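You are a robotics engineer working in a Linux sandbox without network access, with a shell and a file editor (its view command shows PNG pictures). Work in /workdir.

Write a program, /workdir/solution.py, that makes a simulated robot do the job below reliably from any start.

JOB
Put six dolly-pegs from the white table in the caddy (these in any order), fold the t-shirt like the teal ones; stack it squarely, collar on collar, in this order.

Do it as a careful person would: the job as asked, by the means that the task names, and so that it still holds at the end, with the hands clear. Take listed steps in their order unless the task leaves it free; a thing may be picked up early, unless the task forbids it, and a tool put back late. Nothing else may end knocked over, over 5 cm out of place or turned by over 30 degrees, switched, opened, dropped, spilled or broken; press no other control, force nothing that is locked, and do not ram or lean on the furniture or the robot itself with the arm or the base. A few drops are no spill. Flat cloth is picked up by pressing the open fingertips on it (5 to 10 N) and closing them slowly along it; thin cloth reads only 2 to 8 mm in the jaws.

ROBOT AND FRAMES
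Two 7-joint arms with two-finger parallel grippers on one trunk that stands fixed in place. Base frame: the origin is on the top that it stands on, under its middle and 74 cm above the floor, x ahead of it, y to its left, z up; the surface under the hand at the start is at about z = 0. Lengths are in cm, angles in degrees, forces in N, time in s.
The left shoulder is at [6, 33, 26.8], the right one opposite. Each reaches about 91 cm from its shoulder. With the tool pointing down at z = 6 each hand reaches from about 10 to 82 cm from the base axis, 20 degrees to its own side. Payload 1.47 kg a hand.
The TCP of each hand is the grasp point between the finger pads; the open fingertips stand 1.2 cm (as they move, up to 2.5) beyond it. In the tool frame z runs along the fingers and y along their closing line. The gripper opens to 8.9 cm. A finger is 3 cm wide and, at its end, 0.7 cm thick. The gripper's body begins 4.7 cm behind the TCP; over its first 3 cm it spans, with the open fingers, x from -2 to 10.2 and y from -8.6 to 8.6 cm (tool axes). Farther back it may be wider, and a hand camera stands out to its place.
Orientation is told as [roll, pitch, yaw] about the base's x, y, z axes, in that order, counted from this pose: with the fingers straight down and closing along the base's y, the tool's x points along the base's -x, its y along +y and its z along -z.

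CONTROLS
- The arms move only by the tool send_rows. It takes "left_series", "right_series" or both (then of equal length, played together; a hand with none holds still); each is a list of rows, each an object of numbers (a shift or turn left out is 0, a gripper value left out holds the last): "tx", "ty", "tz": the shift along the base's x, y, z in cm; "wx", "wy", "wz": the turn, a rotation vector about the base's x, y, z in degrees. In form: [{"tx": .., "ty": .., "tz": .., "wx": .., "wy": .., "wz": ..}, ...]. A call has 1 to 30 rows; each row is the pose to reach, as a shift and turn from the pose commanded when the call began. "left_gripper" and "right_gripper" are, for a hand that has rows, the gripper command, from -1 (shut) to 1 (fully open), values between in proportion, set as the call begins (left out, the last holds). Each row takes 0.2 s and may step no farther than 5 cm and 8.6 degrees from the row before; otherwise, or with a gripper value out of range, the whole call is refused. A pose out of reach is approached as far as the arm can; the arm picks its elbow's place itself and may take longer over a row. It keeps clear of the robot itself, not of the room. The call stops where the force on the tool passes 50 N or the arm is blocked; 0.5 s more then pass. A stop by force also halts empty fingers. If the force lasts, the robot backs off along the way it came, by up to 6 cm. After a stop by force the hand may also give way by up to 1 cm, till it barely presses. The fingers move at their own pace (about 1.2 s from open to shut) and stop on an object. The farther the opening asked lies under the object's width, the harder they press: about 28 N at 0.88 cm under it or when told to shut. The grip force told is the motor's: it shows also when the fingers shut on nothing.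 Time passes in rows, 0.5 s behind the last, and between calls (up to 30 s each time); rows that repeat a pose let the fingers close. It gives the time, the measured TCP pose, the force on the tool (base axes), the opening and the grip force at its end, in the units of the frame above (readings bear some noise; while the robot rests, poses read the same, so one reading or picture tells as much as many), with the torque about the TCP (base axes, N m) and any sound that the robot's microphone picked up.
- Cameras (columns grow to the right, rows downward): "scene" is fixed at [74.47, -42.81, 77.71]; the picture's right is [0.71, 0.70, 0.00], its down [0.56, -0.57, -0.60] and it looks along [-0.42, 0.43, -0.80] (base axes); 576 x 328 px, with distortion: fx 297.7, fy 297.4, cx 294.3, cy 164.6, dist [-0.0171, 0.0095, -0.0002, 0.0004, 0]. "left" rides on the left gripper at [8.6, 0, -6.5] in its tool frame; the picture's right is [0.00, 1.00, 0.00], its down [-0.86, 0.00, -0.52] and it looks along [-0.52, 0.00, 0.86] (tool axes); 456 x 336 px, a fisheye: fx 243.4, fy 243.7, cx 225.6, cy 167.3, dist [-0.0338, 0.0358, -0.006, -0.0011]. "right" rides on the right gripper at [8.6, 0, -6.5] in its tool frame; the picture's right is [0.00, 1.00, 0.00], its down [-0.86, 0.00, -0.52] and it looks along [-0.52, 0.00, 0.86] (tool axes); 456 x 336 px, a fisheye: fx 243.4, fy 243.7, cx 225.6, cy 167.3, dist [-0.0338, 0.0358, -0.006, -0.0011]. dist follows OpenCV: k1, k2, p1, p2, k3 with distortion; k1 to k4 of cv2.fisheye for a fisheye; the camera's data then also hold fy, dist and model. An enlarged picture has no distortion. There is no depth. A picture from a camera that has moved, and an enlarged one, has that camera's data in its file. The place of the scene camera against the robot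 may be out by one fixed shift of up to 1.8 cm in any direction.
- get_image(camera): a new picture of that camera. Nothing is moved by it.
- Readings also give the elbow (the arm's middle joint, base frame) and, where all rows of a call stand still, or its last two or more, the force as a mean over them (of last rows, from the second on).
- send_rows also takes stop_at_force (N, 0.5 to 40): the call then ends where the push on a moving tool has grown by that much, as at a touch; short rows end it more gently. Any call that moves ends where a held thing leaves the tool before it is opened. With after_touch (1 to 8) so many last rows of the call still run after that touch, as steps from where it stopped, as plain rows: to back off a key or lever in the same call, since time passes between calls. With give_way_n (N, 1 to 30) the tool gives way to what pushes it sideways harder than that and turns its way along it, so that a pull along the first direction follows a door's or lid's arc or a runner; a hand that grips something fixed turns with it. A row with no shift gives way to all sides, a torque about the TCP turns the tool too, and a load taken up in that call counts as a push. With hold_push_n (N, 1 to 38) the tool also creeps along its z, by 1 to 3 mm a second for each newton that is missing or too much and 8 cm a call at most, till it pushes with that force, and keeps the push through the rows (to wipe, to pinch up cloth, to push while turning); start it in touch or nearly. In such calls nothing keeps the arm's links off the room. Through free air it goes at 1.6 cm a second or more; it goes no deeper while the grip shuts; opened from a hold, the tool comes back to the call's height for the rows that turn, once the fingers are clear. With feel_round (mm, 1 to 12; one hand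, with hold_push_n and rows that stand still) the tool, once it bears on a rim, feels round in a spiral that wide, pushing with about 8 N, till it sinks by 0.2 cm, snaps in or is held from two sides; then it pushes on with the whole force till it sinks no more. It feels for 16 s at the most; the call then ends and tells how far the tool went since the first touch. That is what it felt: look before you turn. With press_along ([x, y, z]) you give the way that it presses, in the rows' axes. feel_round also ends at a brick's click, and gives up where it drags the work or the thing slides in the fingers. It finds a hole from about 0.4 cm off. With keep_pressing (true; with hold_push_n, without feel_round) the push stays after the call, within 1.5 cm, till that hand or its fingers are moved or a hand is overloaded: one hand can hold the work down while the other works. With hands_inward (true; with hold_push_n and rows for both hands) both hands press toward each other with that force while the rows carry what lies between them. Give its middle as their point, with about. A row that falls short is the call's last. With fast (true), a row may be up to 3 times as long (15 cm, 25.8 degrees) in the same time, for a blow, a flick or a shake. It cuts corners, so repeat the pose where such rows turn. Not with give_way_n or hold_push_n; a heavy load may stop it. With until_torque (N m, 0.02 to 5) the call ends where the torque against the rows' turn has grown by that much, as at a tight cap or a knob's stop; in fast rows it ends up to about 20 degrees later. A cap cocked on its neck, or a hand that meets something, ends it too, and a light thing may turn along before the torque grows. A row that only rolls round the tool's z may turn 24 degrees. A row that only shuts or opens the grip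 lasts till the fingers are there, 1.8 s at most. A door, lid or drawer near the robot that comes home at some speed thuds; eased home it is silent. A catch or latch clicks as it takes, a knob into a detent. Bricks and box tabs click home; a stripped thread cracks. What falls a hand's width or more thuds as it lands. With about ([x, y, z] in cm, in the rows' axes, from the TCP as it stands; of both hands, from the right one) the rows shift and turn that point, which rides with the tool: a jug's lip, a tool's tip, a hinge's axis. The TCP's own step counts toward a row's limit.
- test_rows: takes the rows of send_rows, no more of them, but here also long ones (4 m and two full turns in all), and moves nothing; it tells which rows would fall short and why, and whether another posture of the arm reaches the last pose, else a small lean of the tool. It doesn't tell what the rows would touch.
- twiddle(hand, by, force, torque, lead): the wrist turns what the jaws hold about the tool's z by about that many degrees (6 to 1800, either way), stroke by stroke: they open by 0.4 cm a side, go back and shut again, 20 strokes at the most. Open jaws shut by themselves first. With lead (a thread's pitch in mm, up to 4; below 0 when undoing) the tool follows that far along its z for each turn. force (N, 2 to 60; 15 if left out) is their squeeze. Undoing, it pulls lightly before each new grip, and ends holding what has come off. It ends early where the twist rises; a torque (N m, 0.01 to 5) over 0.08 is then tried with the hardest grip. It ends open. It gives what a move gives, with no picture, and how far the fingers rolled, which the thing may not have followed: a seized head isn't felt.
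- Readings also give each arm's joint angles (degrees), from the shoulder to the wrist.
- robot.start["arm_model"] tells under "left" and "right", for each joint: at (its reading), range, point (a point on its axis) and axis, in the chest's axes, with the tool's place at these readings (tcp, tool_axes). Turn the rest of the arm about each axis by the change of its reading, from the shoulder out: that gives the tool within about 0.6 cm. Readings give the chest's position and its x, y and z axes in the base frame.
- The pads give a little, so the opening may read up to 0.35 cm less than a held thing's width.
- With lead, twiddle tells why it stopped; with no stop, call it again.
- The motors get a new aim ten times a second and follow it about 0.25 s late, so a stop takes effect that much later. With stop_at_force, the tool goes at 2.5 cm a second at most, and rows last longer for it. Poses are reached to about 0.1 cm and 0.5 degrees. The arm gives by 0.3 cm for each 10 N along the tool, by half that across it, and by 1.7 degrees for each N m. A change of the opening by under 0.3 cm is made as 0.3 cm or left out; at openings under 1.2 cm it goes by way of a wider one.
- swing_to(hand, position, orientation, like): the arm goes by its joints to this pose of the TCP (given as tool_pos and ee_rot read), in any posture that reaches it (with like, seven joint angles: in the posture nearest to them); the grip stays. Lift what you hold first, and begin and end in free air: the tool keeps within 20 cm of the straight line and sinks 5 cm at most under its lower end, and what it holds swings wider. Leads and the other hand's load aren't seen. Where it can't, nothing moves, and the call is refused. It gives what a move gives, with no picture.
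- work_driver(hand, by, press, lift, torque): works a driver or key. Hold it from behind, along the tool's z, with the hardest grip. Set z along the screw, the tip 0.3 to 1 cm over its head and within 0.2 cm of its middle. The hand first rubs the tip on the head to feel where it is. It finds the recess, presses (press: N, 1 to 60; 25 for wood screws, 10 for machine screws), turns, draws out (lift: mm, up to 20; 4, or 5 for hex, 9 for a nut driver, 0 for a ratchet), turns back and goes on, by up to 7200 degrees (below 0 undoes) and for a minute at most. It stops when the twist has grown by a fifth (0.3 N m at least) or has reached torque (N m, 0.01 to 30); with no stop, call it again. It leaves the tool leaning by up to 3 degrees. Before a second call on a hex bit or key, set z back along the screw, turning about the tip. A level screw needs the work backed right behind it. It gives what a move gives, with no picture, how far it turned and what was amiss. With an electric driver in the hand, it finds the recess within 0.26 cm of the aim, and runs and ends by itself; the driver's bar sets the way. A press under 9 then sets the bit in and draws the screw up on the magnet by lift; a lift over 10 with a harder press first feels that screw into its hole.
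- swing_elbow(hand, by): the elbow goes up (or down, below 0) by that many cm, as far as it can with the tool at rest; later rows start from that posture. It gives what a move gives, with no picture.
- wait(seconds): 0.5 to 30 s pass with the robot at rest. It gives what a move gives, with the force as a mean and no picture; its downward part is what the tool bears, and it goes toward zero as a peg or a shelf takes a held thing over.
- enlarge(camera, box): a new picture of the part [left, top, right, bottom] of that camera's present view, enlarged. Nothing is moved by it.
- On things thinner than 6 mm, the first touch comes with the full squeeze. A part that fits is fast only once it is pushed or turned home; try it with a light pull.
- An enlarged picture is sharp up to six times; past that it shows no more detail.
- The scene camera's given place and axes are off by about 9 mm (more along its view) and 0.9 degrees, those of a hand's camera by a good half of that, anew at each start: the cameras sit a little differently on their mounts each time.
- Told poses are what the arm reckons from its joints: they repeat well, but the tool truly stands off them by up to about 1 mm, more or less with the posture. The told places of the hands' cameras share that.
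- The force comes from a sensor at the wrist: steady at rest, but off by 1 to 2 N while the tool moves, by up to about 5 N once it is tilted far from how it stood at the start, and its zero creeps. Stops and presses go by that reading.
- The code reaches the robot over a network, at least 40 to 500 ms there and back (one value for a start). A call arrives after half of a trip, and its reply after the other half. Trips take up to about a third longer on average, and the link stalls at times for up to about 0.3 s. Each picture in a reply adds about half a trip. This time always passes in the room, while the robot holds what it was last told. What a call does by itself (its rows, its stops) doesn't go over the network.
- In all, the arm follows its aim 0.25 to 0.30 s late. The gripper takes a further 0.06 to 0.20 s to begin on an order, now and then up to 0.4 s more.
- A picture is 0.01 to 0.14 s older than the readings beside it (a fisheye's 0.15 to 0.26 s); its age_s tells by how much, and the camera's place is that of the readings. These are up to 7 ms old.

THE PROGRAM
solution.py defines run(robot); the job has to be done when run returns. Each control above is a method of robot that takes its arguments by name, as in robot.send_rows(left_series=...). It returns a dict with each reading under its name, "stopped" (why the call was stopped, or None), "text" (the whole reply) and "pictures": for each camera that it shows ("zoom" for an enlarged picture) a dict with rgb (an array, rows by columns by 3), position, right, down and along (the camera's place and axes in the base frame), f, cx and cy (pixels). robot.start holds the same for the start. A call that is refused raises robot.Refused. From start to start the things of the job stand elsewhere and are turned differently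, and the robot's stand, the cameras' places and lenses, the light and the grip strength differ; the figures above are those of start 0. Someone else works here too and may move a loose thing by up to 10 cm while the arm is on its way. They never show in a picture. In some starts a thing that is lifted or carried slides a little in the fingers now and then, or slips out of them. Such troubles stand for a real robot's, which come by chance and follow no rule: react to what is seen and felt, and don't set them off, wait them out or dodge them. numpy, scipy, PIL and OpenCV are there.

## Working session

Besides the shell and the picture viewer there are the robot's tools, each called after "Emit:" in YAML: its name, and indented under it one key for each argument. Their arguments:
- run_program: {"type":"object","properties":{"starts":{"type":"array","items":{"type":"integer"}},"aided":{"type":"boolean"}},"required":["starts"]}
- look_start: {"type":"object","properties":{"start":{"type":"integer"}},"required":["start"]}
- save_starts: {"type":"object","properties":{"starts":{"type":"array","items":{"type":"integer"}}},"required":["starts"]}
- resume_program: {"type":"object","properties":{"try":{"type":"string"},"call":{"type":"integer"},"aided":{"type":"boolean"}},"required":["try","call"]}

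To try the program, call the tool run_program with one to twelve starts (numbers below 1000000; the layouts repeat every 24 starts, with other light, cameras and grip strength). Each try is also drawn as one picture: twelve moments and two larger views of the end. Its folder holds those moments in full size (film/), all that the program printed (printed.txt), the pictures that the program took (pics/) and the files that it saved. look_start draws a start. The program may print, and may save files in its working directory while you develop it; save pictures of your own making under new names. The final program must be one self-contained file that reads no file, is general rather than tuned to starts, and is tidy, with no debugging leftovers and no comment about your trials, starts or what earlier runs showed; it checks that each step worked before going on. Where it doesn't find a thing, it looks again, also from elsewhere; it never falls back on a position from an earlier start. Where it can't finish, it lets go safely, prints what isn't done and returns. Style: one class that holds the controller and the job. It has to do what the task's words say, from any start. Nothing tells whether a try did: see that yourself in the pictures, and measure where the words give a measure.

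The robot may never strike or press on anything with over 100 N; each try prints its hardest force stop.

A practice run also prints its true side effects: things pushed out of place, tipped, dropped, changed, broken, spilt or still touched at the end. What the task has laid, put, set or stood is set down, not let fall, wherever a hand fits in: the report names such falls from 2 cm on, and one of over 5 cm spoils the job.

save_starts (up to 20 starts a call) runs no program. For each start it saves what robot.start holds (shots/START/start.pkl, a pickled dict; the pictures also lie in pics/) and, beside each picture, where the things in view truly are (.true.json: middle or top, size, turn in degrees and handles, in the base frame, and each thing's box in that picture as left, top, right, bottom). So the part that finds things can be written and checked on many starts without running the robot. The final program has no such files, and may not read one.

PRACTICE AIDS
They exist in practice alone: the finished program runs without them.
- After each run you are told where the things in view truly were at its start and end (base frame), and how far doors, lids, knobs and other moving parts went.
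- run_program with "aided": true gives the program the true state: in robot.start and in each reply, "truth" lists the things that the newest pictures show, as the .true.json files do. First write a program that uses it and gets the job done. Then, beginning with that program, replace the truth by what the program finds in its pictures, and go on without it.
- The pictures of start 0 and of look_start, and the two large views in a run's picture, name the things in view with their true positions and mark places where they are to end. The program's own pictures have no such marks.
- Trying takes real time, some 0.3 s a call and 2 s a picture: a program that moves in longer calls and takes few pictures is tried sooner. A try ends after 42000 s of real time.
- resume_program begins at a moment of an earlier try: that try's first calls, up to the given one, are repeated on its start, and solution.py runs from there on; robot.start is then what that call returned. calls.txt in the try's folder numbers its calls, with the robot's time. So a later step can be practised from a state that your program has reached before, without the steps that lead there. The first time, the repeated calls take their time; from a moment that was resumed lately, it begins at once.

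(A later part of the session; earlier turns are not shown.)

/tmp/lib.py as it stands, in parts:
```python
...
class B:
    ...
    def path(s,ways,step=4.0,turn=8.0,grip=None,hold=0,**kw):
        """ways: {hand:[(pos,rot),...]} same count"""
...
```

Emit:
run_program:
  starts: [10,15,6,5,20,16,0,11]
  aided: true

```text
start 10: the program ran to its end; ended at 91 s after 49 calls; force stops 0; side effects: none; picture: runs/008_start10/film.png
truly, at the start (base frame, cm): dolly-peg middle [40.8, -10.0, 0.8], turned -34.0 degrees; caddy top [17.8, -8.4, 0.4], turned -75.0 degrees; dolly-peg middle [59.5, -23.7, 0.8], turned 148.0 degrees; dolly-peg middle [53.3, -4.9, 0.8], turned -108.0 degrees; dolly-peg middle [32.3, -21.9, 0.8], turned -50.0 degrees; dolly-peg middle [52.8, -14.9, 0.8], turned 158.0 degrees; dolly-peg middle [44.9, -26.9, 0.8], turned -92.0 degrees; small orange t-shirt middle [40.4, 25.0, 0.2], its own corners (two of the hem, then the upper outer ends) [[63.7, 8.6, 0.2], [63.3, 41.9, 0.2], [28.6, 50.1, 0.3], [29.3, -0.4, 0.3]], the middle of its top edge [20.1, 24.7, 0.2], 100% lying open; caddy middle [17.8, -8.4, 2.5], turned -75.0 degrees
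truly, at the end (base frame, cm): dolly-peg middle [40.8, -10.0, 0.8], turned -34.0 degrees; caddy top [17.8, -8.4, 0.4], turned -75.0 degrees; dolly-peg middle [59.5, -23.7, 0.8], turned 148.0 degrees; dolly-peg middle [53.3, -4.9, 0.8], turned -108.0 degrees; dolly-peg middle [32.3, -21.9, 0.8], turned -50.0 degrees; dolly-peg middle [52.8, -14.9, 0.8], turned 158.0 degrees; dolly-peg middle [44.9, -26.9, 0.8], turned -92.0 degrees; small orange t-shirt middle [36.6, 64.2, 5.2], its own corners (two of the hem, then the upper outer ends) [[27.2, 56.2, 4.3], [29.1, 67.0, 4.7], [32.9, 63.1, 5.5], [29.6, 53.2, 0.1]], the middle of its top edge [26.7, 64.1, 4.7], 31% lying open; folded teal t-shirt middle [35.4, 64.8, 3.1], turned 100.0 degrees; folded teal t-shirt middle [34.3, 63.6, 1.0], turned 97.0 degrees; caddy middle [17.8, -8.4, 2.5], turned -75.0 degrees

start 15: the program ran to its end; ended at 93 s after 50 calls; force stops 0; side effects: none; picture: runs/008_start15/film.png
truly, at the start (base frame, cm): dolly-peg middle [60.3, -28.8, 0.8], turned -86.0 degrees; caddy top [32.2, -15.2, 0.4], turned 87.0 degrees; dolly-peg middle [54.8, -4.5, 0.8], turned -20.0 degrees; dolly-peg middle [20.7, -38.3, 0.8], turned 157.0 degrees; dolly-peg middle [46.1, -23.2, 0.8], turned 0.0 degrees; dolly-peg middle [53.1, -34.3, 0.8], turned 9.0 degrees; dolly-peg middle [34.8, -40.2, 0.8], turned 81.0 degrees; small orange t-shirt middle [45.4, 19.0, 0.2], its own corners (two of the hem, then the upper outer ends) [[68.5, 2.3, 0.2], [68.6, 35.6, 0.2], [33.9, 44.2, 0.3], [33.9, -6.2, 0.3]], the middle of its top edge [25.1, 19.0, 0.2], 100% lying open; caddy middle [32.2, -15.2, 2.5], turned 87.0 degrees
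truly, at the end (base frame, cm): dolly-peg middle [60.3, -28.8, 0.8], turned -86.0 degrees; caddy top [32.2, -15.2, 0.4], turned 87.0 degrees; dolly-peg middle [54.8, -4.5, 0.8], turned -20.0 degrees; dolly-peg middle [20.7, -38.3, 0.8], turned 157.0 degrees; dolly-peg middle [46.1, -23.2, 0.8], turned 0.0 degrees; dolly-peg middle [53.1, -34.3, 0.8], turned 9.0 degrees; dolly-peg middle [34.8, -40.2, 0.8], turned 81.0 degrees; small orange t-shirt middle [46.8, 58.1, 5.9], its own corners (two of the hem, then the upper outer ends) [[40.3, 57.3, 4.6], [43.5, 64.5, 4.3], [37.1, 68.2, 2.6], [42.6, 60.3, 4.5]], the middle of its top edge [39.1, 63.5, 4.3], 30% lying open; folded teal t-shirt middle [46.6, 58.1, 3.1], turned 70.0 degrees; folded teal t-shirt middle [45.7, 57.8, 1.0], turned 68.0 degrees; caddy middle [32.2, -15.2, 2.5], turned 87.0 degrees

start 6: the program ran to its end; ended at 106 s after 50 calls; force stops 0; side effects: none; picture: runs/008_start6/film.png
truly, at the start (base frame, cm): dolly-peg middle [46.3, -32.3, 0.8], turned -93.0 degrees; caddy top [25.1, -29.2, 0.4], turned 94.0 degrees; dolly-peg middle [54.6, -13.1, 0.8], turned -83.0 degrees; dolly-peg middle [22.9, -14.5, 0.8], turned -42.0 degrees; dolly-peg middle [48.3, -23.2, 0.8], turned -134.0 degrees; dolly-peg middle [16.6, -6.0, 0.8], turned 41.0 degrees; dolly-peg middle [10.1, -18.5, 0.8], turned -45.0 degrees; small orange t-shirt middle [38.4, 24.0, 0.2], its own corners (two of the hem, then the upper outer ends) [[61.1, 6.8, 0.2], [62.0, 40.0, 0.2], [27.6, 49.5, 0.3], [26.3, -0.9, 0.3]], the middle of its top edge [18.1, 24.5, 0.2], 100% lying open; caddy middle [25.1, -29.2, 2.5], turned 94.0 degrees
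truly, at the end (base frame, cm): dolly-peg middle [46.3, -32.3, 0.8], turned -93.0 degrees; caddy top [25.1, -29.2, 0.4], turned 94.0 degrees; dolly-peg middle [54.6, -13.1, 0.8], turned -83.0 degrees; dolly-peg middle [22.9, -14.5, 0.8], turned -42.0 degrees; dolly-peg middle [48.3, -23.2, 0.8], turned -134.0 degrees; dolly-peg middle [16.6, -6.0, 0.8], turned 41.0 degrees; dolly-peg middle [10.1, -18.5, 0.8], turned -45.0 degrees; small orange t-shirt middle [39.4, 61.9, 5.8], its own corners (two of the hem, then the upper outer ends) [[29.5, 55.9, 4.8], [33.9, 67.4, 4.6], [34.7, 62.6, 4.6], [26.2, 57.2, 4.4]], the middle of its top edge [32.7, 67.0, 4.6], 27% lying open; folded teal t-shirt middle [37.8, 62.5, 3.1], turned 78.0 degrees; folded teal t-shirt middle [36.8, 62.6, 1.0], turned 75.0 degrees; caddy middle [25.1, -29.2, 2.5], turned 94.0 degrees

start 5: the program ran to its end; ended at 109 s after 49 calls; force stops 0; side effects: none; picture: runs/008_start5/film.png
truly, at the start (base frame, cm): dolly-peg middle [10.7, 1.3, 0.8], turned 99.0 degrees; caddy top [43.7, -31.2, 0.4], turned 162.0 degrees; dolly-peg middle [47.8, -8.4, 0.8], turned -87.0 degrees; dolly-peg middle [39.3, -15.9, 0.8], turned 91.0 degrees; dolly-peg middle [50.6, -13.9, 0.8], turned 123.0 degrees; dolly-peg middle [57.4, -23.5, 0.8], turned 168.0 degrees; dolly-peg middle [19.2, -23.8, 0.8], turned 147.0 degrees; small orange t-shirt middle [40.4, 24.0, 0.2], its own corners (two of the hem, then the upper outer ends) [[63.5, 7.3, 0.2], [63.6, 40.6, 0.2], [28.9, 49.2, 0.3], [28.9, -1.2, 0.3]], the middle of its top edge [20.1, 24.0, 0.2], 100% lying open; caddy middle [43.7, -31.2, 2.5], turned 162.0 degrees
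truly, at the end (base frame, cm): dolly-peg middle [10.7, 1.3, 0.8], turned 99.0 degrees; caddy top [43.7, -31.2, 0.4], turned 162.0 degrees; dolly-peg middle [47.8, -8.4, 0.8], turned -87.0 degrees; dolly-peg middle [39.3, -15.9, 0.8], turned 91.0 degrees; dolly-peg middle [50.6, -13.9, 0.8], turned 123.0 degrees; dolly-peg middle [57.4, -23.5, 0.8], turned 168.0 degrees; dolly-peg middle [19.2, -23.8, 0.8], turned 147.0 degrees; small orange t-shirt middle [47.3, 62.8, 6.4], its own corners (two of the hem, then the upper outer ends) [[45.0, 53.6, 4.3], [41.4, 62.0, 4.3], [38.2, 59.3, 4.5], [43.4, 60.2, 7.5]], the middle of its top edge [38.6, 57.0, 5.8], 27% lying open; folded teal t-shirt middle [49.2, 63.3, 3.1], turned 123.0 degrees; folded teal t-shirt middle [48.7, 62.7, 1.0], turned 120.0 degrees; caddy middle [43.7, -31.2, 2.5], turned 162.0 degrees

start 20: the program ran to its end; ended at 96 s after 49 calls; force stops 0; side effects: none; picture: runs/008_start20/film.png
truly, at the start (base frame, cm): dolly-peg middle [52.2, -31.2, 0.8], turned 91.0 degrees; caddy top [38.7, -16.1, 0.4], turned -179.0 degrees; dolly-peg middle [8.9, -11.1, 0.8], turned 172.0 degrees; dolly-peg middle [53.3, -23.1, 0.8], turned -115.0 degrees; dolly-peg middle [65.6, -23.0, 0.8], turned -111.0 degrees; dolly-peg middle [52.5, -36.3, 0.8], turned 114.0 degrees; dolly-peg middle [63.6, -6.8, 0.8], turned 24.0 degrees; small orange t-shirt middle [45.4, 19.0, 0.2], its own corners (two of the hem, then the upper outer ends) [[68.5, 2.3, 0.2], [68.6, 35.6, 0.2], [33.9, 44.2, 0.3], [33.9, -6.2, 0.3]], the middle of its top edge [25.1, 19.0, 0.2], 100% lying open; caddy middle [38.7, -16.1, 2.5], turned -179.0 degrees
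truly, at the end (base frame, cm): dolly-peg middle [52.2, -31.2, 0.8], turned 91.0 degrees; caddy top [38.7, -16.1, 0.4], turned -179.0 degrees; dolly-peg middle [8.9, -11.1, 0.8], turned 172.0 degrees; dolly-peg middle [53.3, -23.1, 0.8], turned -115.0 degrees; dolly-peg middle [65.6, -23.0, 0.8], turned -111.0 degrees; dolly-peg middle [52.5, -36.3, 0.8], turned 114.0 degrees; dolly-peg middle [63.6, -6.8, 0.8], turned 24.0 degrees; small orange t-shirt middle [49.6, 58.5, 4.6], its own corners (two of the hem, then the upper outer ends) [[40.3, 46.2, 0.2], [43.0, 68.5, 4.9], [41.8, 62.6, 4.6], [44.2, 39.5, 0.9]], the middle of its top edge [38.9, 60.5, 4.3], 36% lying open; folded teal t-shirt middle [48.6, 59.8, 3.1], turned 92.0 degrees; folded teal t-shirt middle [47.6, 59.3, 1.0], turned 89.0 degrees; caddy middle [38.7, -16.1, 2.5], turned -179.0 degrees

start 16: the program ran to its end; ended at 90 s after 50 calls; force stops 0; side effects: none; picture: runs/008_start16/film.png
truly, at the start (base frame, cm): dolly-peg middle [56.9, -24.2, 0.8], turned 99.0 degrees; caddy top [23.0, -33.0, 0.4], turned 109.0 degrees; dolly-peg middle [20.4, -16.8, 0.8], turned -105.0 degrees; dolly-peg middle [53.0, -35.4, 0.8], turned -29.0 degrees; dolly-peg middle [41.6, -23.9, 0.8], turned -161.0 degrees; dolly-peg middle [68.4, -10.6, 0.8], turned -127.0 degrees; dolly-peg middle [68.8, -27.3, 0.8], turned 36.0 degrees; small orange t-shirt middle [39.7, 18.6, 0.2], its own corners (two of the hem, then the upper outer ends) [[63.2, 2.5, 0.2], [62.5, 35.8, 0.2], [27.6, 43.5, 0.3], [28.8, -6.9, 0.3]], the middle of its top edge [19.4, 18.1, 0.2], 100% lying open; caddy middle [23.0, -33.0, 2.5], turned 109.0 degrees
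truly, at the end (base frame, cm): dolly-peg middle [56.9, -24.2, 0.8], turned 99.0 degrees; caddy top [23.0, -33.0, 0.4], turned 109.0 degrees; dolly-peg middle [20.4, -16.8, 0.8], turned -105.0 degrees; dolly-peg middle [53.0, -35.4, 0.8], turned -29.0 degrees; dolly-peg middle [41.6, -23.9, 0.8], turned -161.0 degrees; dolly-peg middle [68.4, -10.6, 0.8], turned -127.0 degrees; dolly-peg middle [68.8, -27.3, 0.8], turned 36.0 degrees; small orange t-shirt middle [48.3, 61.6, 4.9], its own corners (two of the hem, then the upper outer ends) [[45.9, 48.9, 0.4], [39.0, 67.1, 5.0], [42.3, 64.9, 4.7], [49.5, 42.3, 1.2]], the middle of its top edge [36.5, 59.0, 4.3], 37% lying open; folded teal t-shirt middle [46.8, 61.5, 3.1], turned 117.0 degrees; folded teal t-shirt middle [46.1, 61.0, 1.0], turned 114.0 degrees; caddy middle [23.0, -33.0, 2.5], turned 109.0 degrees

start 0: the program ran to its end; ended at 96 s after 50 calls; force stops 0; side effects: none; picture: runs/008_start0/film.png
truly, at the start (base frame, cm): dolly-peg middle [61.3, -26.0, 0.8], turned -85.0 degrees; caddy top [47.9, -12.6, 0.4], turned -35.0 degrees; dolly-peg middle [26.6, -22.9, 0.8], turned -155.0 degrees; dolly-peg middle [18.4, -21.4, 0.8], turned 49.0 degrees; dolly-peg middle [44.2, -29.1, 0.8], turned -132.0 degrees; dolly-peg middle [61.1, -18.4, 0.8], turned -173.0 degrees; dolly-peg middle [8.2, 7.7, 0.8], turned 14.0 degrees; small orange t-shirt middle [40.4, 24.0, 0.2], its own corners (two of the hem, then the upper outer ends) [[63.5, 7.3, 0.2], [63.6, 40.6, 0.2], [28.9, 49.2, 0.3], [28.9, -1.2, 0.3]], the middle of its top edge [20.1, 24.0, 0.2], 100% lying open; caddy middle [47.9, -12.6, 2.5], turned -35.0 degrees
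truly, at the end (base frame, cm): dolly-peg middle [61.3, -26.0, 0.8], turned -85.0 degrees; caddy top [47.9, -12.6, 0.4], turned -35.0 degrees; dolly-peg middle [26.6, -22.9, 0.8], turned -155.0 degrees; dolly-peg middle [18.4, -21.4, 0.8], turned 49.0 degrees; dolly-peg middle [44.2, -29.1, 0.8], turned -132.0 degrees; dolly-peg middle [61.1, -18.4, 0.8], turned -173.0 degrees; dolly-peg middle [8.2, 7.7, 0.8], turned 14.0 degrees; small orange t-shirt middle [48.1, 56.5, 4.9], its own corners (two of the hem, then the upper outer ends) [[56.5, 39.0, 0.8], [41.7, 44.1, 0.7], [49.1, 67.7, 4.3], [52.9, 50.9, 5.8]], the middle of its top edge [35.3, 63.3, 5.1], 34% lying open; folded teal t-shirt middle [44.0, 62.9, 3.1], turned 85.0 degrees; folded teal t-shirt middle [43.0, 63.0, 1.0], turned 82.0 degrees; caddy middle [47.9, -12.6, 2.5], turned -35.0 degrees

start 11: the program ran to its end; ended at 79 s after 42 calls; force stops 0; side effects: tee pile was pushed out of place; picture: runs/008_start11/film.png
truly, at the start (base frame, cm): dolly-peg middle [15.0, -19.3, 0.8], turned -9.0 degrees; caddy top [33.0, -22.1, 0.4], turned 93.0 degrees; dolly-peg middle [42.8, -10.3, 0.8], turned 83.0 degrees; dolly-peg middle [55.2, -7.6, 0.8], turned -45.0 degrees; dolly-peg middle [57.7, -24.8, 0.8], turned -136.0 degrees; dolly-peg middle [47.6, -22.6, 0.8], turned 42.0 degrees; dolly-peg middle [29.5, -38.5, 0.8], turned 15.0 degrees; small orange t-shirt middle [45.4, 19.0, 0.2], its own corners (two of the hem, then the upper outer ends) [[68.5, 2.3, 0.2], [68.5, 35.6, 0.2], [33.9, 44.2, 0.3], [33.9, -6.2, 0.3]], the middle of its top edge [25.1, 19.0, 0.2], 100% lying open; caddy middle [33.0, -22.1, 2.5], turned 93.0 degrees
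truly, at the end (base frame, cm): dolly-peg middle [15.0, -19.3, 0.8], turned -9.0 degrees; caddy top [33.0, -22.1, 0.4], turned 93.0 degrees; dolly-peg middle [42.8, -10.3, 0.8], turned 83.0 degrees; dolly-peg middle [55.2, -7.6, 0.8], turned -45.0 degrees; dolly-peg middle [57.7, -24.8, 0.8], turned -136.0 degrees; dolly-peg middle [47.6, -22.6, 0.8], turned 42.0 degrees; dolly-peg middle [29.5, -38.5, 0.8], turned 15.0 degrees; small orange t-shirt middle [49.2, 15.4, 1.4], its own corners (two of the hem, then the upper outer ends) [[41.2, 5.5, 0.4], [42.9, 23.6, 0.3], [43.8, 16.5, 0.6], [42.4, 14.5, 0.5]], the middle of its top edge [37.0, 16.0, 0.2], 34% lying open; folded teal t-shirt middle [40.3, 46.3, 3.1], turned 84.0 degrees; folded teal t-shirt middle [39.4, 47.2, 1.0], turned 83.0 degrees; caddy middle [33.0, -22.1, 2.5], turned 93.0 degrees
```

```bash
cd /workdir; cat > dev/pick.py <<'E'
import sys,glob,os
from PIL import Image, ImageDraw
# pick.py cols width run:cam:idx[,idx..] ...
if os.path.exists('/tmp/o.png'): os.remove('/tmp/o.png')
cols=int(sys.argv[1]); w=int(sys.argv[2]); ims=[]
for a in sys.argv[3:]:
    r,c,ii=a.split(':'); d='/workdir/runs/'+r
    if not os.path.isdir(d): d=sorted(glob.glob(d+'*'))[0]
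    fs=sorted(glob.glob(f'{d}/pics/*_{c}.png'))
    for i in ii.split(','):
        f=fs[int(i)]; im=Image.open(f).convert('RGB'); k=min(w/im.width,w*.75/im.height); im=im.resize((int(im.width*k),int(im.height*k)),Image.LANCZOS)
        ImageDraw.Draw(im).text((3,3),r+' '+os.path.basename(f),fill=(255,255,0)); ims.append(im)
h=max(i.height for i in ims); W=Image.new('RGB',(w*cols,h*((len(ims)+cols-1)//cols)))
for k,i in enumerate(ims): W.paste(i,(w*(k%cols),h*(k//cols)))
W.save('/tmp/o.png')
E
python3 dev/pick.py 4 400 008_start10:left:4 008_start15:left:4 008_start6:left:4 008_start5:left:4 008_start20:left:4 008_start16:left:4 008_start0:left:4 008_start11:left:4 008_start10:zoom:-1 008_start15:zoom:-1 008_start6:zoom:-1 008_start5:zoom:-1 008_start20:zoom:-1 008_start16:zoom:-1 008_start0:zoom:-1 008_start11:left:-2
for s in 10 15 6 5 20 16 0 11; do echo == $s; grep -E "shut|stopped" runs/008_start$s/log.txt | sed -E 's/\[-?[0-9.]+, -?[0-9.]+, -?[0-9.]+\] \[-?[0-9.]+, -?[0-9.]+, -?[0-9.]+\] F/F/g' | cut -c1-200; done; grep pushed runs/008_start11/log.txt | cut -c1-120; tail -1 runs/008_start6/log.txt | cut -c1-30
```

```text
== 10
[ 208] shut t=20.2 None | l F[-0.7, 1.0, 7.3] w0.65 g3.5 | r F[0.3, -0.6, 8.1] w0.36 g28.0
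[ 808] shut t=46.7 None | l F[-0.6, -0.5, 7.8] w0.48 g27.7 | r F[-0.7, 0.7, 6.5] w0.36 g28.1
[1260] shut t=72.5 None | l F[-1.3, 0.3, 7.5] w0.68 g19.9 | r F[-0.4, 0.5, 0.2] w2.96 g0.1
== 15
[  96] shut t=15.5 None | l F[-1.5, 1.9, 8.1] w0.44 g28.4 | r F[-0.1, -0.8, 6.6] w0.37 g28.1
[ 934] shut t=47.9 None | l F[-0.5, 0.5, 9.0] w0.61 g16.5 | r F[-1.0, -0.3, 7.0] w0.65 g13.8
[1388] shut t=75.6 None | l F[-0.5, 0.6, 7.2] w0.65 g11.3 | r F[-0.6, -0.2, -0.1] w2.99 g0.1
== 6
[ 109] shut t=16.1 None | l F[-0.9, 0.9, 6.6] w0.22 g27.7 | r F[0.8, -1.2, 8.1] w0.33 g27.6
[ 732] shut t=49.3 None | l F[-0.3, -0.8, 9.3] w0.44 g28.0 | r F[0.4, 0.0, 7.0] w0.52 g4.1
[1480] shut t=81.1 None | l F[0.5, -0.2, 7.0] w0.7 g25.9 | r F[0.6, 0.5, -0.1] w3.0 g0.1
== 5
[ 239] shut t=23.1 None | l F[-0.7, -0.1, 7.1] w0.48 g6.8 | r F[0.4, 0.2, 7.4] w0.37 g24.3
[ 898] shut t=56.7 None | l F[-0.6, 0.7, 7.3] w0.44 g6.1 | r F[-0.4, -1.2, 8.0] w0.44 g24.7
[1351] shut t=88.0 None | l F[-0.3, 0.8, 6.9] w0.61 g17.1 | r F[0.1, 0.2, 0.0] w2.99 g0.1
== 20
[ 231] shut t=22.4 None | l F[-0.1, -0.1, 6.1] w0.35 g10.5 | r F[-0.2, 0.0, 6.7] w0.43 g9.8
[ 679] shut t=49.7 None | l F[-2.6, -2.0, 7.6] w0.23 g25.5 | r F[0.3, 0.0, 6.5] w0.2 g27.8
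[1164] shut t=76.5 None | l F[-0.1, -1.3, 7.0] w0.96 g27.3 | r F[0.2, 0.3, -0.3] w2.99 g0.1
== 16
[ 202] shut t=18.6 None | l F[-1.1, 0.9, 7.1] w0.41 g21.8 | r F[0.8, -0.6, 6.9] w0.43 g5.7
[ 844] shut t=46.5 None | l F[-0.3, 0.5, 6.0] w0.35 g21.7 | r F[-1.0, -0.8, 7.5] w0.41 g22.2
[1290] shut t=73.0 None | l F[1.0, -1.4, 7.7] w1.08 g22.0 | r F[0.2, 0.1, -0.1] w3.0 g0.0
== 0
[  93] shut t=15.9 None | l F[0.3, 0.4, 6.1] w0.44 g27.7 | r F[0.3, 0.4, 7.5] w0.37 g27.8
[ 696] shut t=47.6 None | l F[0.2, 0.9, 6.8] w0.59 g7.3 | r F[-0.5, -0.9, 6.6] w0.44 g28.3
[1222] shut t=76.3 None | l F[0.5, -0.3, 6.1] w0.44 g27.7 | r F[-0.2, -0.1, -0.1] w3.03 g0.0
== 11
[ 197] shut t=17.8 None | l F[-0.3, 0.8, 6.5] w0.45 g24.9 | r F[0.4, 0.5, 6.6] w0.45 g6.8
[ 916] shut t=48.6 None | l F[0.3, 0.5, 6.3] w0.45 g24.9 | r F[0.1, -0.9, 7.2] w0.66 g12.8
[1206] pushed t=73.6 None | l [43.2, 68.92, 1.73] [0.0, 0.1, 81.2] F[-0.5, 0.6, 0.4] w8.89 g0.1 | r [39.92, -25.01, 29.9
[1210] pushed t=75.2 None | l [42.36, 63.03, 1.77] [0.0, 0.0, 80.7] F[0.0, 0.6, 0.5] w8.89 g0.3 | r [39.92, -25.01, 29.9
[1215] pushed t=76.9 None | l [41.42, 57.06, 1.85] [0.0, -0.1, 81.2] F[-0.4, 0.3, 0.5] w8.89 g0.0 | r [39.92, -25.01, 29
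   T {'centre': [39.4, 61.9, 5
```

View /tmp/o.png

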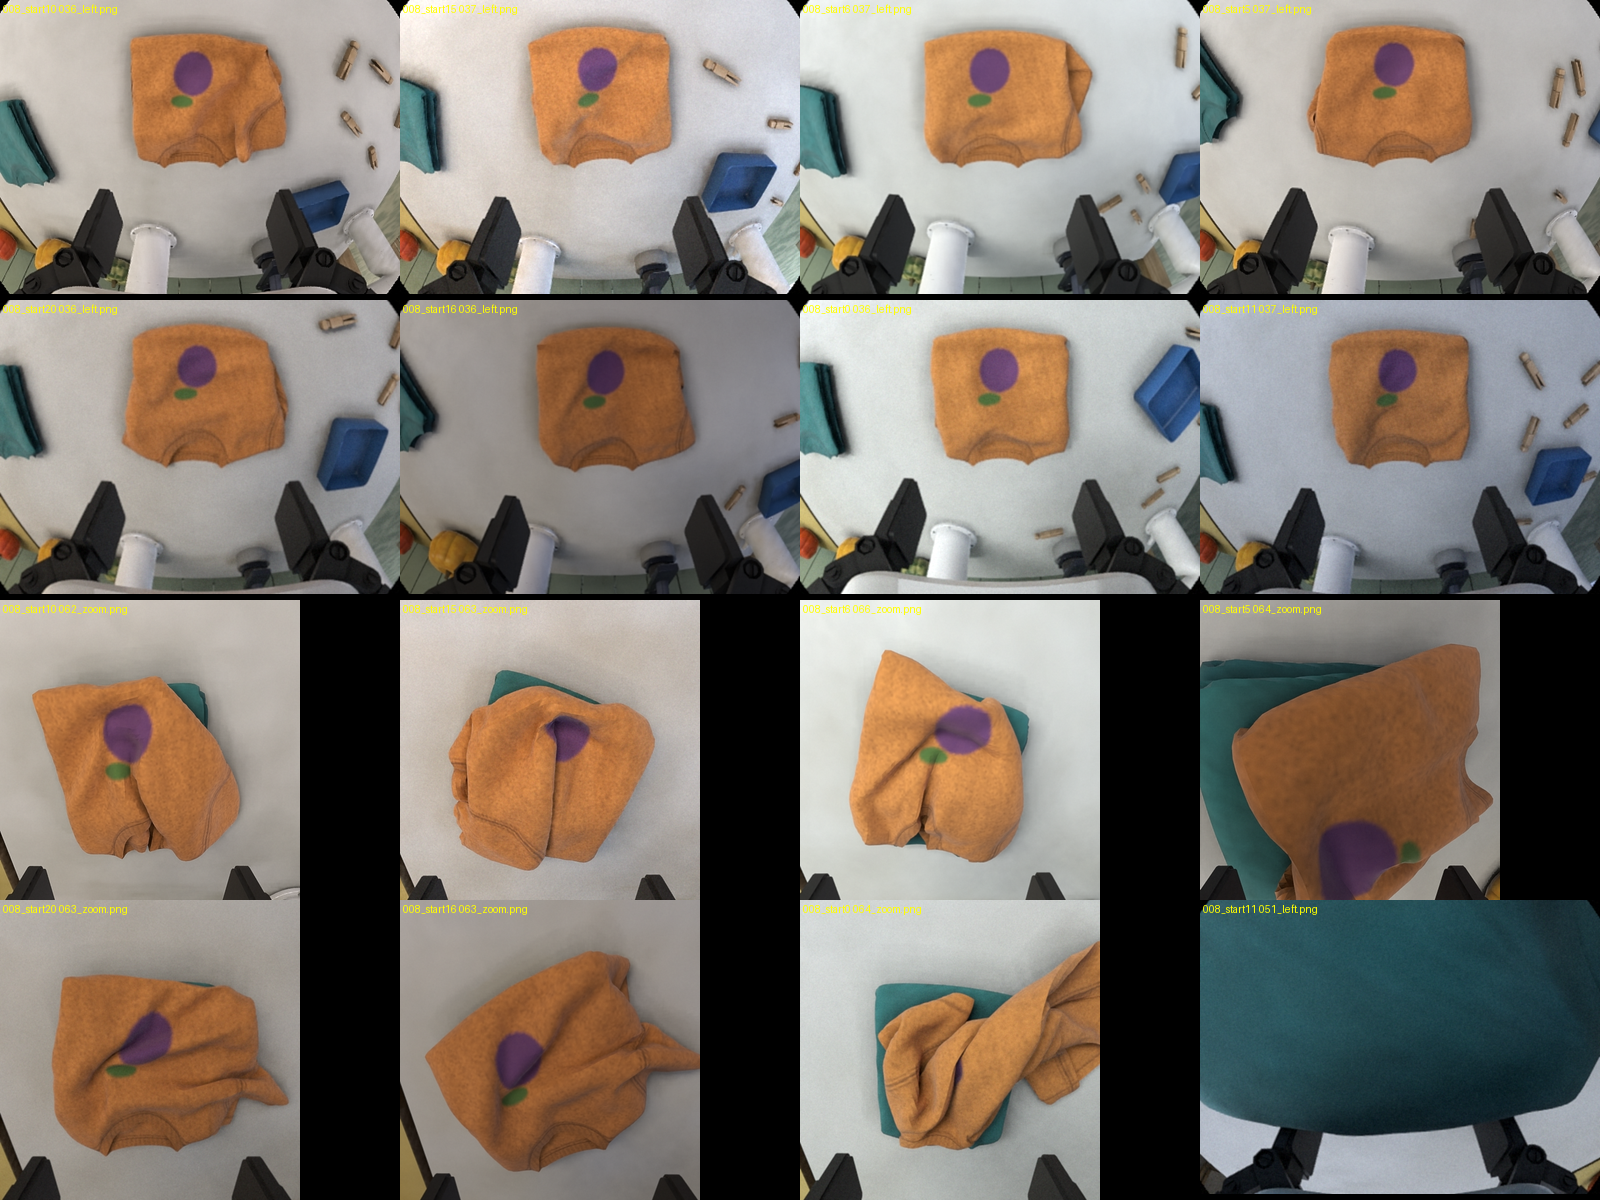

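```bash
cd /workdir; for s in 10 15 6 5 20 16 0 11; do echo == $s; grep -E "^   T" runs/008_start$s/log.txt | head -3 | cut -c5-210; done; python3 dev/pick.py 4 440 008_start15:zoom:0,1,2 008_start15:left:2 008_start5:zoom:0,1,2 008_start5:left:2 008_start20:zoom:0,1,2 008_start20:left:2 008_start0:zoom:0,1,2 008_start0:left:2
```

```text
== 10
 {'centre': [41.0, 22.3, 0.7], 'top_z': 2.5, 'own_corners': [[58.9, 34.7, 0.2], [53.4, 39.9, 0.1], [36.8, 13.4, 0.1], [31.9, 16.5, 0.5]], 'lies_open': 0.53, 'neck': [27.5, 9.0, 0.2]}
 {'centre': [30.6, 20.7, 13.5], 'top_z': 25.2, 'own_corners': [[33.9, 9.3, 4.1], [31.3, 26.8, 3.9], [33.5, 23.3, 7.9], [32.4, 11.6, 4.2]], 'lies_open': 0.14, 'neck': [29.4, 22.4, 2.0]}
 {'centre': [43.8, 20.4, 1.3], 'top_z': 4.2, 'own_corners': [[38.3, 6.4, 1.0], [36.0, 27.8, 0.5], [39.3, 23.3, 0.5], [36.6, 10.1, 0.1]], 'lies_open': 0.36, 'neck': [31.7, 22.4, 0.2]}
== 15
 {'centre': [46.6, 16.3, 0.7], 'top_z': 2.8, 'own_corners': [[65.6, 27.3, 0.2], [58.4, 34.0, 0.2], [43.4, 7.3, 0.1], [37.8, 11.1, 0.5]], 'lies_open': 0.53, 'neck': [33.3, 3.3, 0.2]}
 {'centre': [35.5, 15.6, 14.0], 'top_z': 25.2, 'own_corners': [[37.5, 9.9, 3.8], [37.6, 21.9, 4.1], [36.7, 15.5, 7.7], [35.9, 15.1, 7.8]], 'lies_open': 0.11, 'neck': [34.4, 15.4, 2.5]}
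 {'centre': [49.6, 15.6, 1.5], 'top_z': 4.5, 'own_corners': [[41.6, 9.6, 0.7], [43.4, 22.9, 0.4], [44.3, 16.5, 0.5], [43.2, 15.1, 0.6]], 'lies_open': 0.32, 'neck': [37.7, 15.3, 0.2]}
== 6
 {'centre': [38.8, 21.3, 0.7], 'top_z': 2.4, 'own_corners': [[59.5, 31.0, 0.2], [51.1, 39.0, 0.2], [34.2, 11.7, 0.1], [29.9, 16.7, 0.5]], 'lies_open': 0.55, 'neck': [25.2, 8.2, 0.2]}
 {'centre': [27.5, 20.6, 13.3], 'top_z': 25.0, 'own_corners': [[31.0, 9.4, 3.2], [28.8, 27.7, 3.5], [26.5, 21.7, 6.3], [28.3, 13.3, 4.6]], 'lies_open': 0.13, 'neck': [24.5, 22.3, 2.1]}
 {'centre': [41.6, 20.3, 1.4], 'top_z': 4.2, 'own_corners': [[35.2, 9.6, 0.2], [35.8, 27.9, 0.4], [34.3, 21.5, 0.5], [33.7, 12.5, 0.2]], 'lies_open': 0.38, 'neck': [30.1, 22.2, 0.2]}
== 5
 {'centre': [40.7, 21.5, 0.7], 'top_z': 2.5, 'own_corners': [[59.2, 33.1, 0.2], [52.5, 38.9, 0.2], [36.6, 12.2, 0.1], [32.4, 16.4, 0.5]], 'lies_open': 0.54, 'neck': [27.8, 8.2, 0.2]}
 {'centre': [30.0, 21.6, 13.7], 'top_z': 25.2, 'own_corners': [[31.0, 11.9, 3.1], [33.0, 33.3, 4.2], [30.4, 25.0, 4.5], [30.0, 20.2, 8.4]], 'lies_open': 0.13, 'neck': [27.8, 20.3, 2.6]}
 {'centre': [43.9, 21.8, 1.2], 'top_z': 3.7, 'own_corners': [[35.0, 11.6, 0.4], [38.5, 35.3, 1.2], [35.3, 25.5, 0.1], [38.5, 20.3, 0.6]], 'lies_open': 0.36, 'neck': [32.5, 20.2, 0.2]}
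== 20
 {'centre': [45.8, 16.3, 0.7], 'top_z': 2.3, 'own_corners': [[65.1, 27.5, 0.2], [58.4, 34.1, 0.2], [41.6, 5.9, 0.1], [37.3, 10.4, 0.5]], 'lies_open': 0.55, 'neck': [32.1, 3.1, 0.2]}
 {'centre': [35.6, 15.9, 13.0], 'top_z': 25.1, 'own_corners': [[39.2, 3.3, 3.6], [38.0, 24.9, 3.7], [35.7, 18.8, 5.3], [37.4, 8.8, 4.6]], 'lies_open': 0.16, 'neck': [33.6, 17.7, 1.6]}
 {'centre': [48.5, 15.5, 1.2], 'top_z': 3.7, 'own_corners': [[42.4, 2.8, 0.1], [41.6, 24.7, 0.6], [40.4, 18.8, 0.1], [40.7, 9.0, 0.1]], 'lies_open': 0.39, 'neck': [36.4, 17.1, 0.2]}
== 16
 {'centre': [40.8, 15.9, 0.7], 'top_z': 2.4, 'own_corners': [[58.7, 27.9, 0.2], [52.8, 34.5, 0.2], [37.6, 6.0, 0.1], [32.2, 9.3, 0.5]], 'lies_open': 0.54, 'neck': [27.2, 2.7, 0.2]}
 {'centre': [30.1, 14.3, 13.3], 'top_z': 24.9, 'own_corners': [[32.9, 5.1, 4.0], [32.7, 21.2, 3.8], [31.5, 18.2, 6.5], [31.7, 7.2, 4.5]], 'lies_open': 0.14, 'neck': [28.2, 15.8, 1.7]}
 {'centre': [43.3, 14.2, 1.3], 'top_z': 4.1, 'own_corners': [[36.3, 4.2, 0.3], [37.5, 21.8, 0.5], [38.9, 18.2, 0.5], [35.3, 7.1, 0.7]], 'lies_open': 0.37, 'neck': [30.9, 15.6, 0.2]}
== 0
 {'centre': [41.2, 21.5, 0.7], 'top_z': 2.3, 'own_corners': [[60.9, 32.3, 0.2], [53.3, 39.7, 0.2], [37.0, 12.6, 0.1], [31.7, 16.9, 0.6]], 'lies_open': 0.56, 'neck': [27.7, 8.2, 0.2]}
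 {'centre': [30.5, 20.8, 13.7], 'top_z': 24.9, 'own_corners': [[32.1, 13.5, 3.9], [32.6, 27.2, 3.8], [32.6, 23.9, 7.3], [31.0, 20.8, 7.8]], 'lies_open': 0.11, 'neck': [28.5, 21.2, 2.0]}
 {'centre': [44.1, 20.6, 1.2], 'top_z': 3.3, 'own_corners': [[36.2, 12.8, 0.5], [37.4, 27.5, 1.2], [39.5, 24.2, 0.5], [39.5, 20.8, 0.5]], 'lies_open': 0.33, 'neck': [32.0, 20.7, 0.2]}
== 11
 {'centre': [46.3, 16.4, 0.7], 'top_z': 2.9, 'own_corners': [[65.4, 27.2, 0.2], [57.5, 34.9, 0.2], [42.8, 6.8, 0.1], [37.8, 10.8, 0.5]], 'lies_open': 0.55, 'neck': [32.6, 3.6, 0.2]}
 {'centre': [35.4, 15.5, 14.0], 'top_z': 25.4, 'own_corners': [[36.5, 6.0, 3.9], [37.9, 23.1, 4.6], [36.2, 15.9, 7.8], [35.9, 14.8, 7.1]], 'lies_open': 0.12, 'neck': [33.6, 16.8, 2.1]}
 {'centre': [49.2, 15.4, 1.4], 'top_z': 4.1, 'own_corners': [[41.2, 5.5, 0.4], [42.9, 23.6, 0.3], [43.8, 16.5, 0.6], [42.4, 14.5, 0.5]], 'lies_open': 0.34, 'neck': [37.0, 16.0, 0.2]}
```

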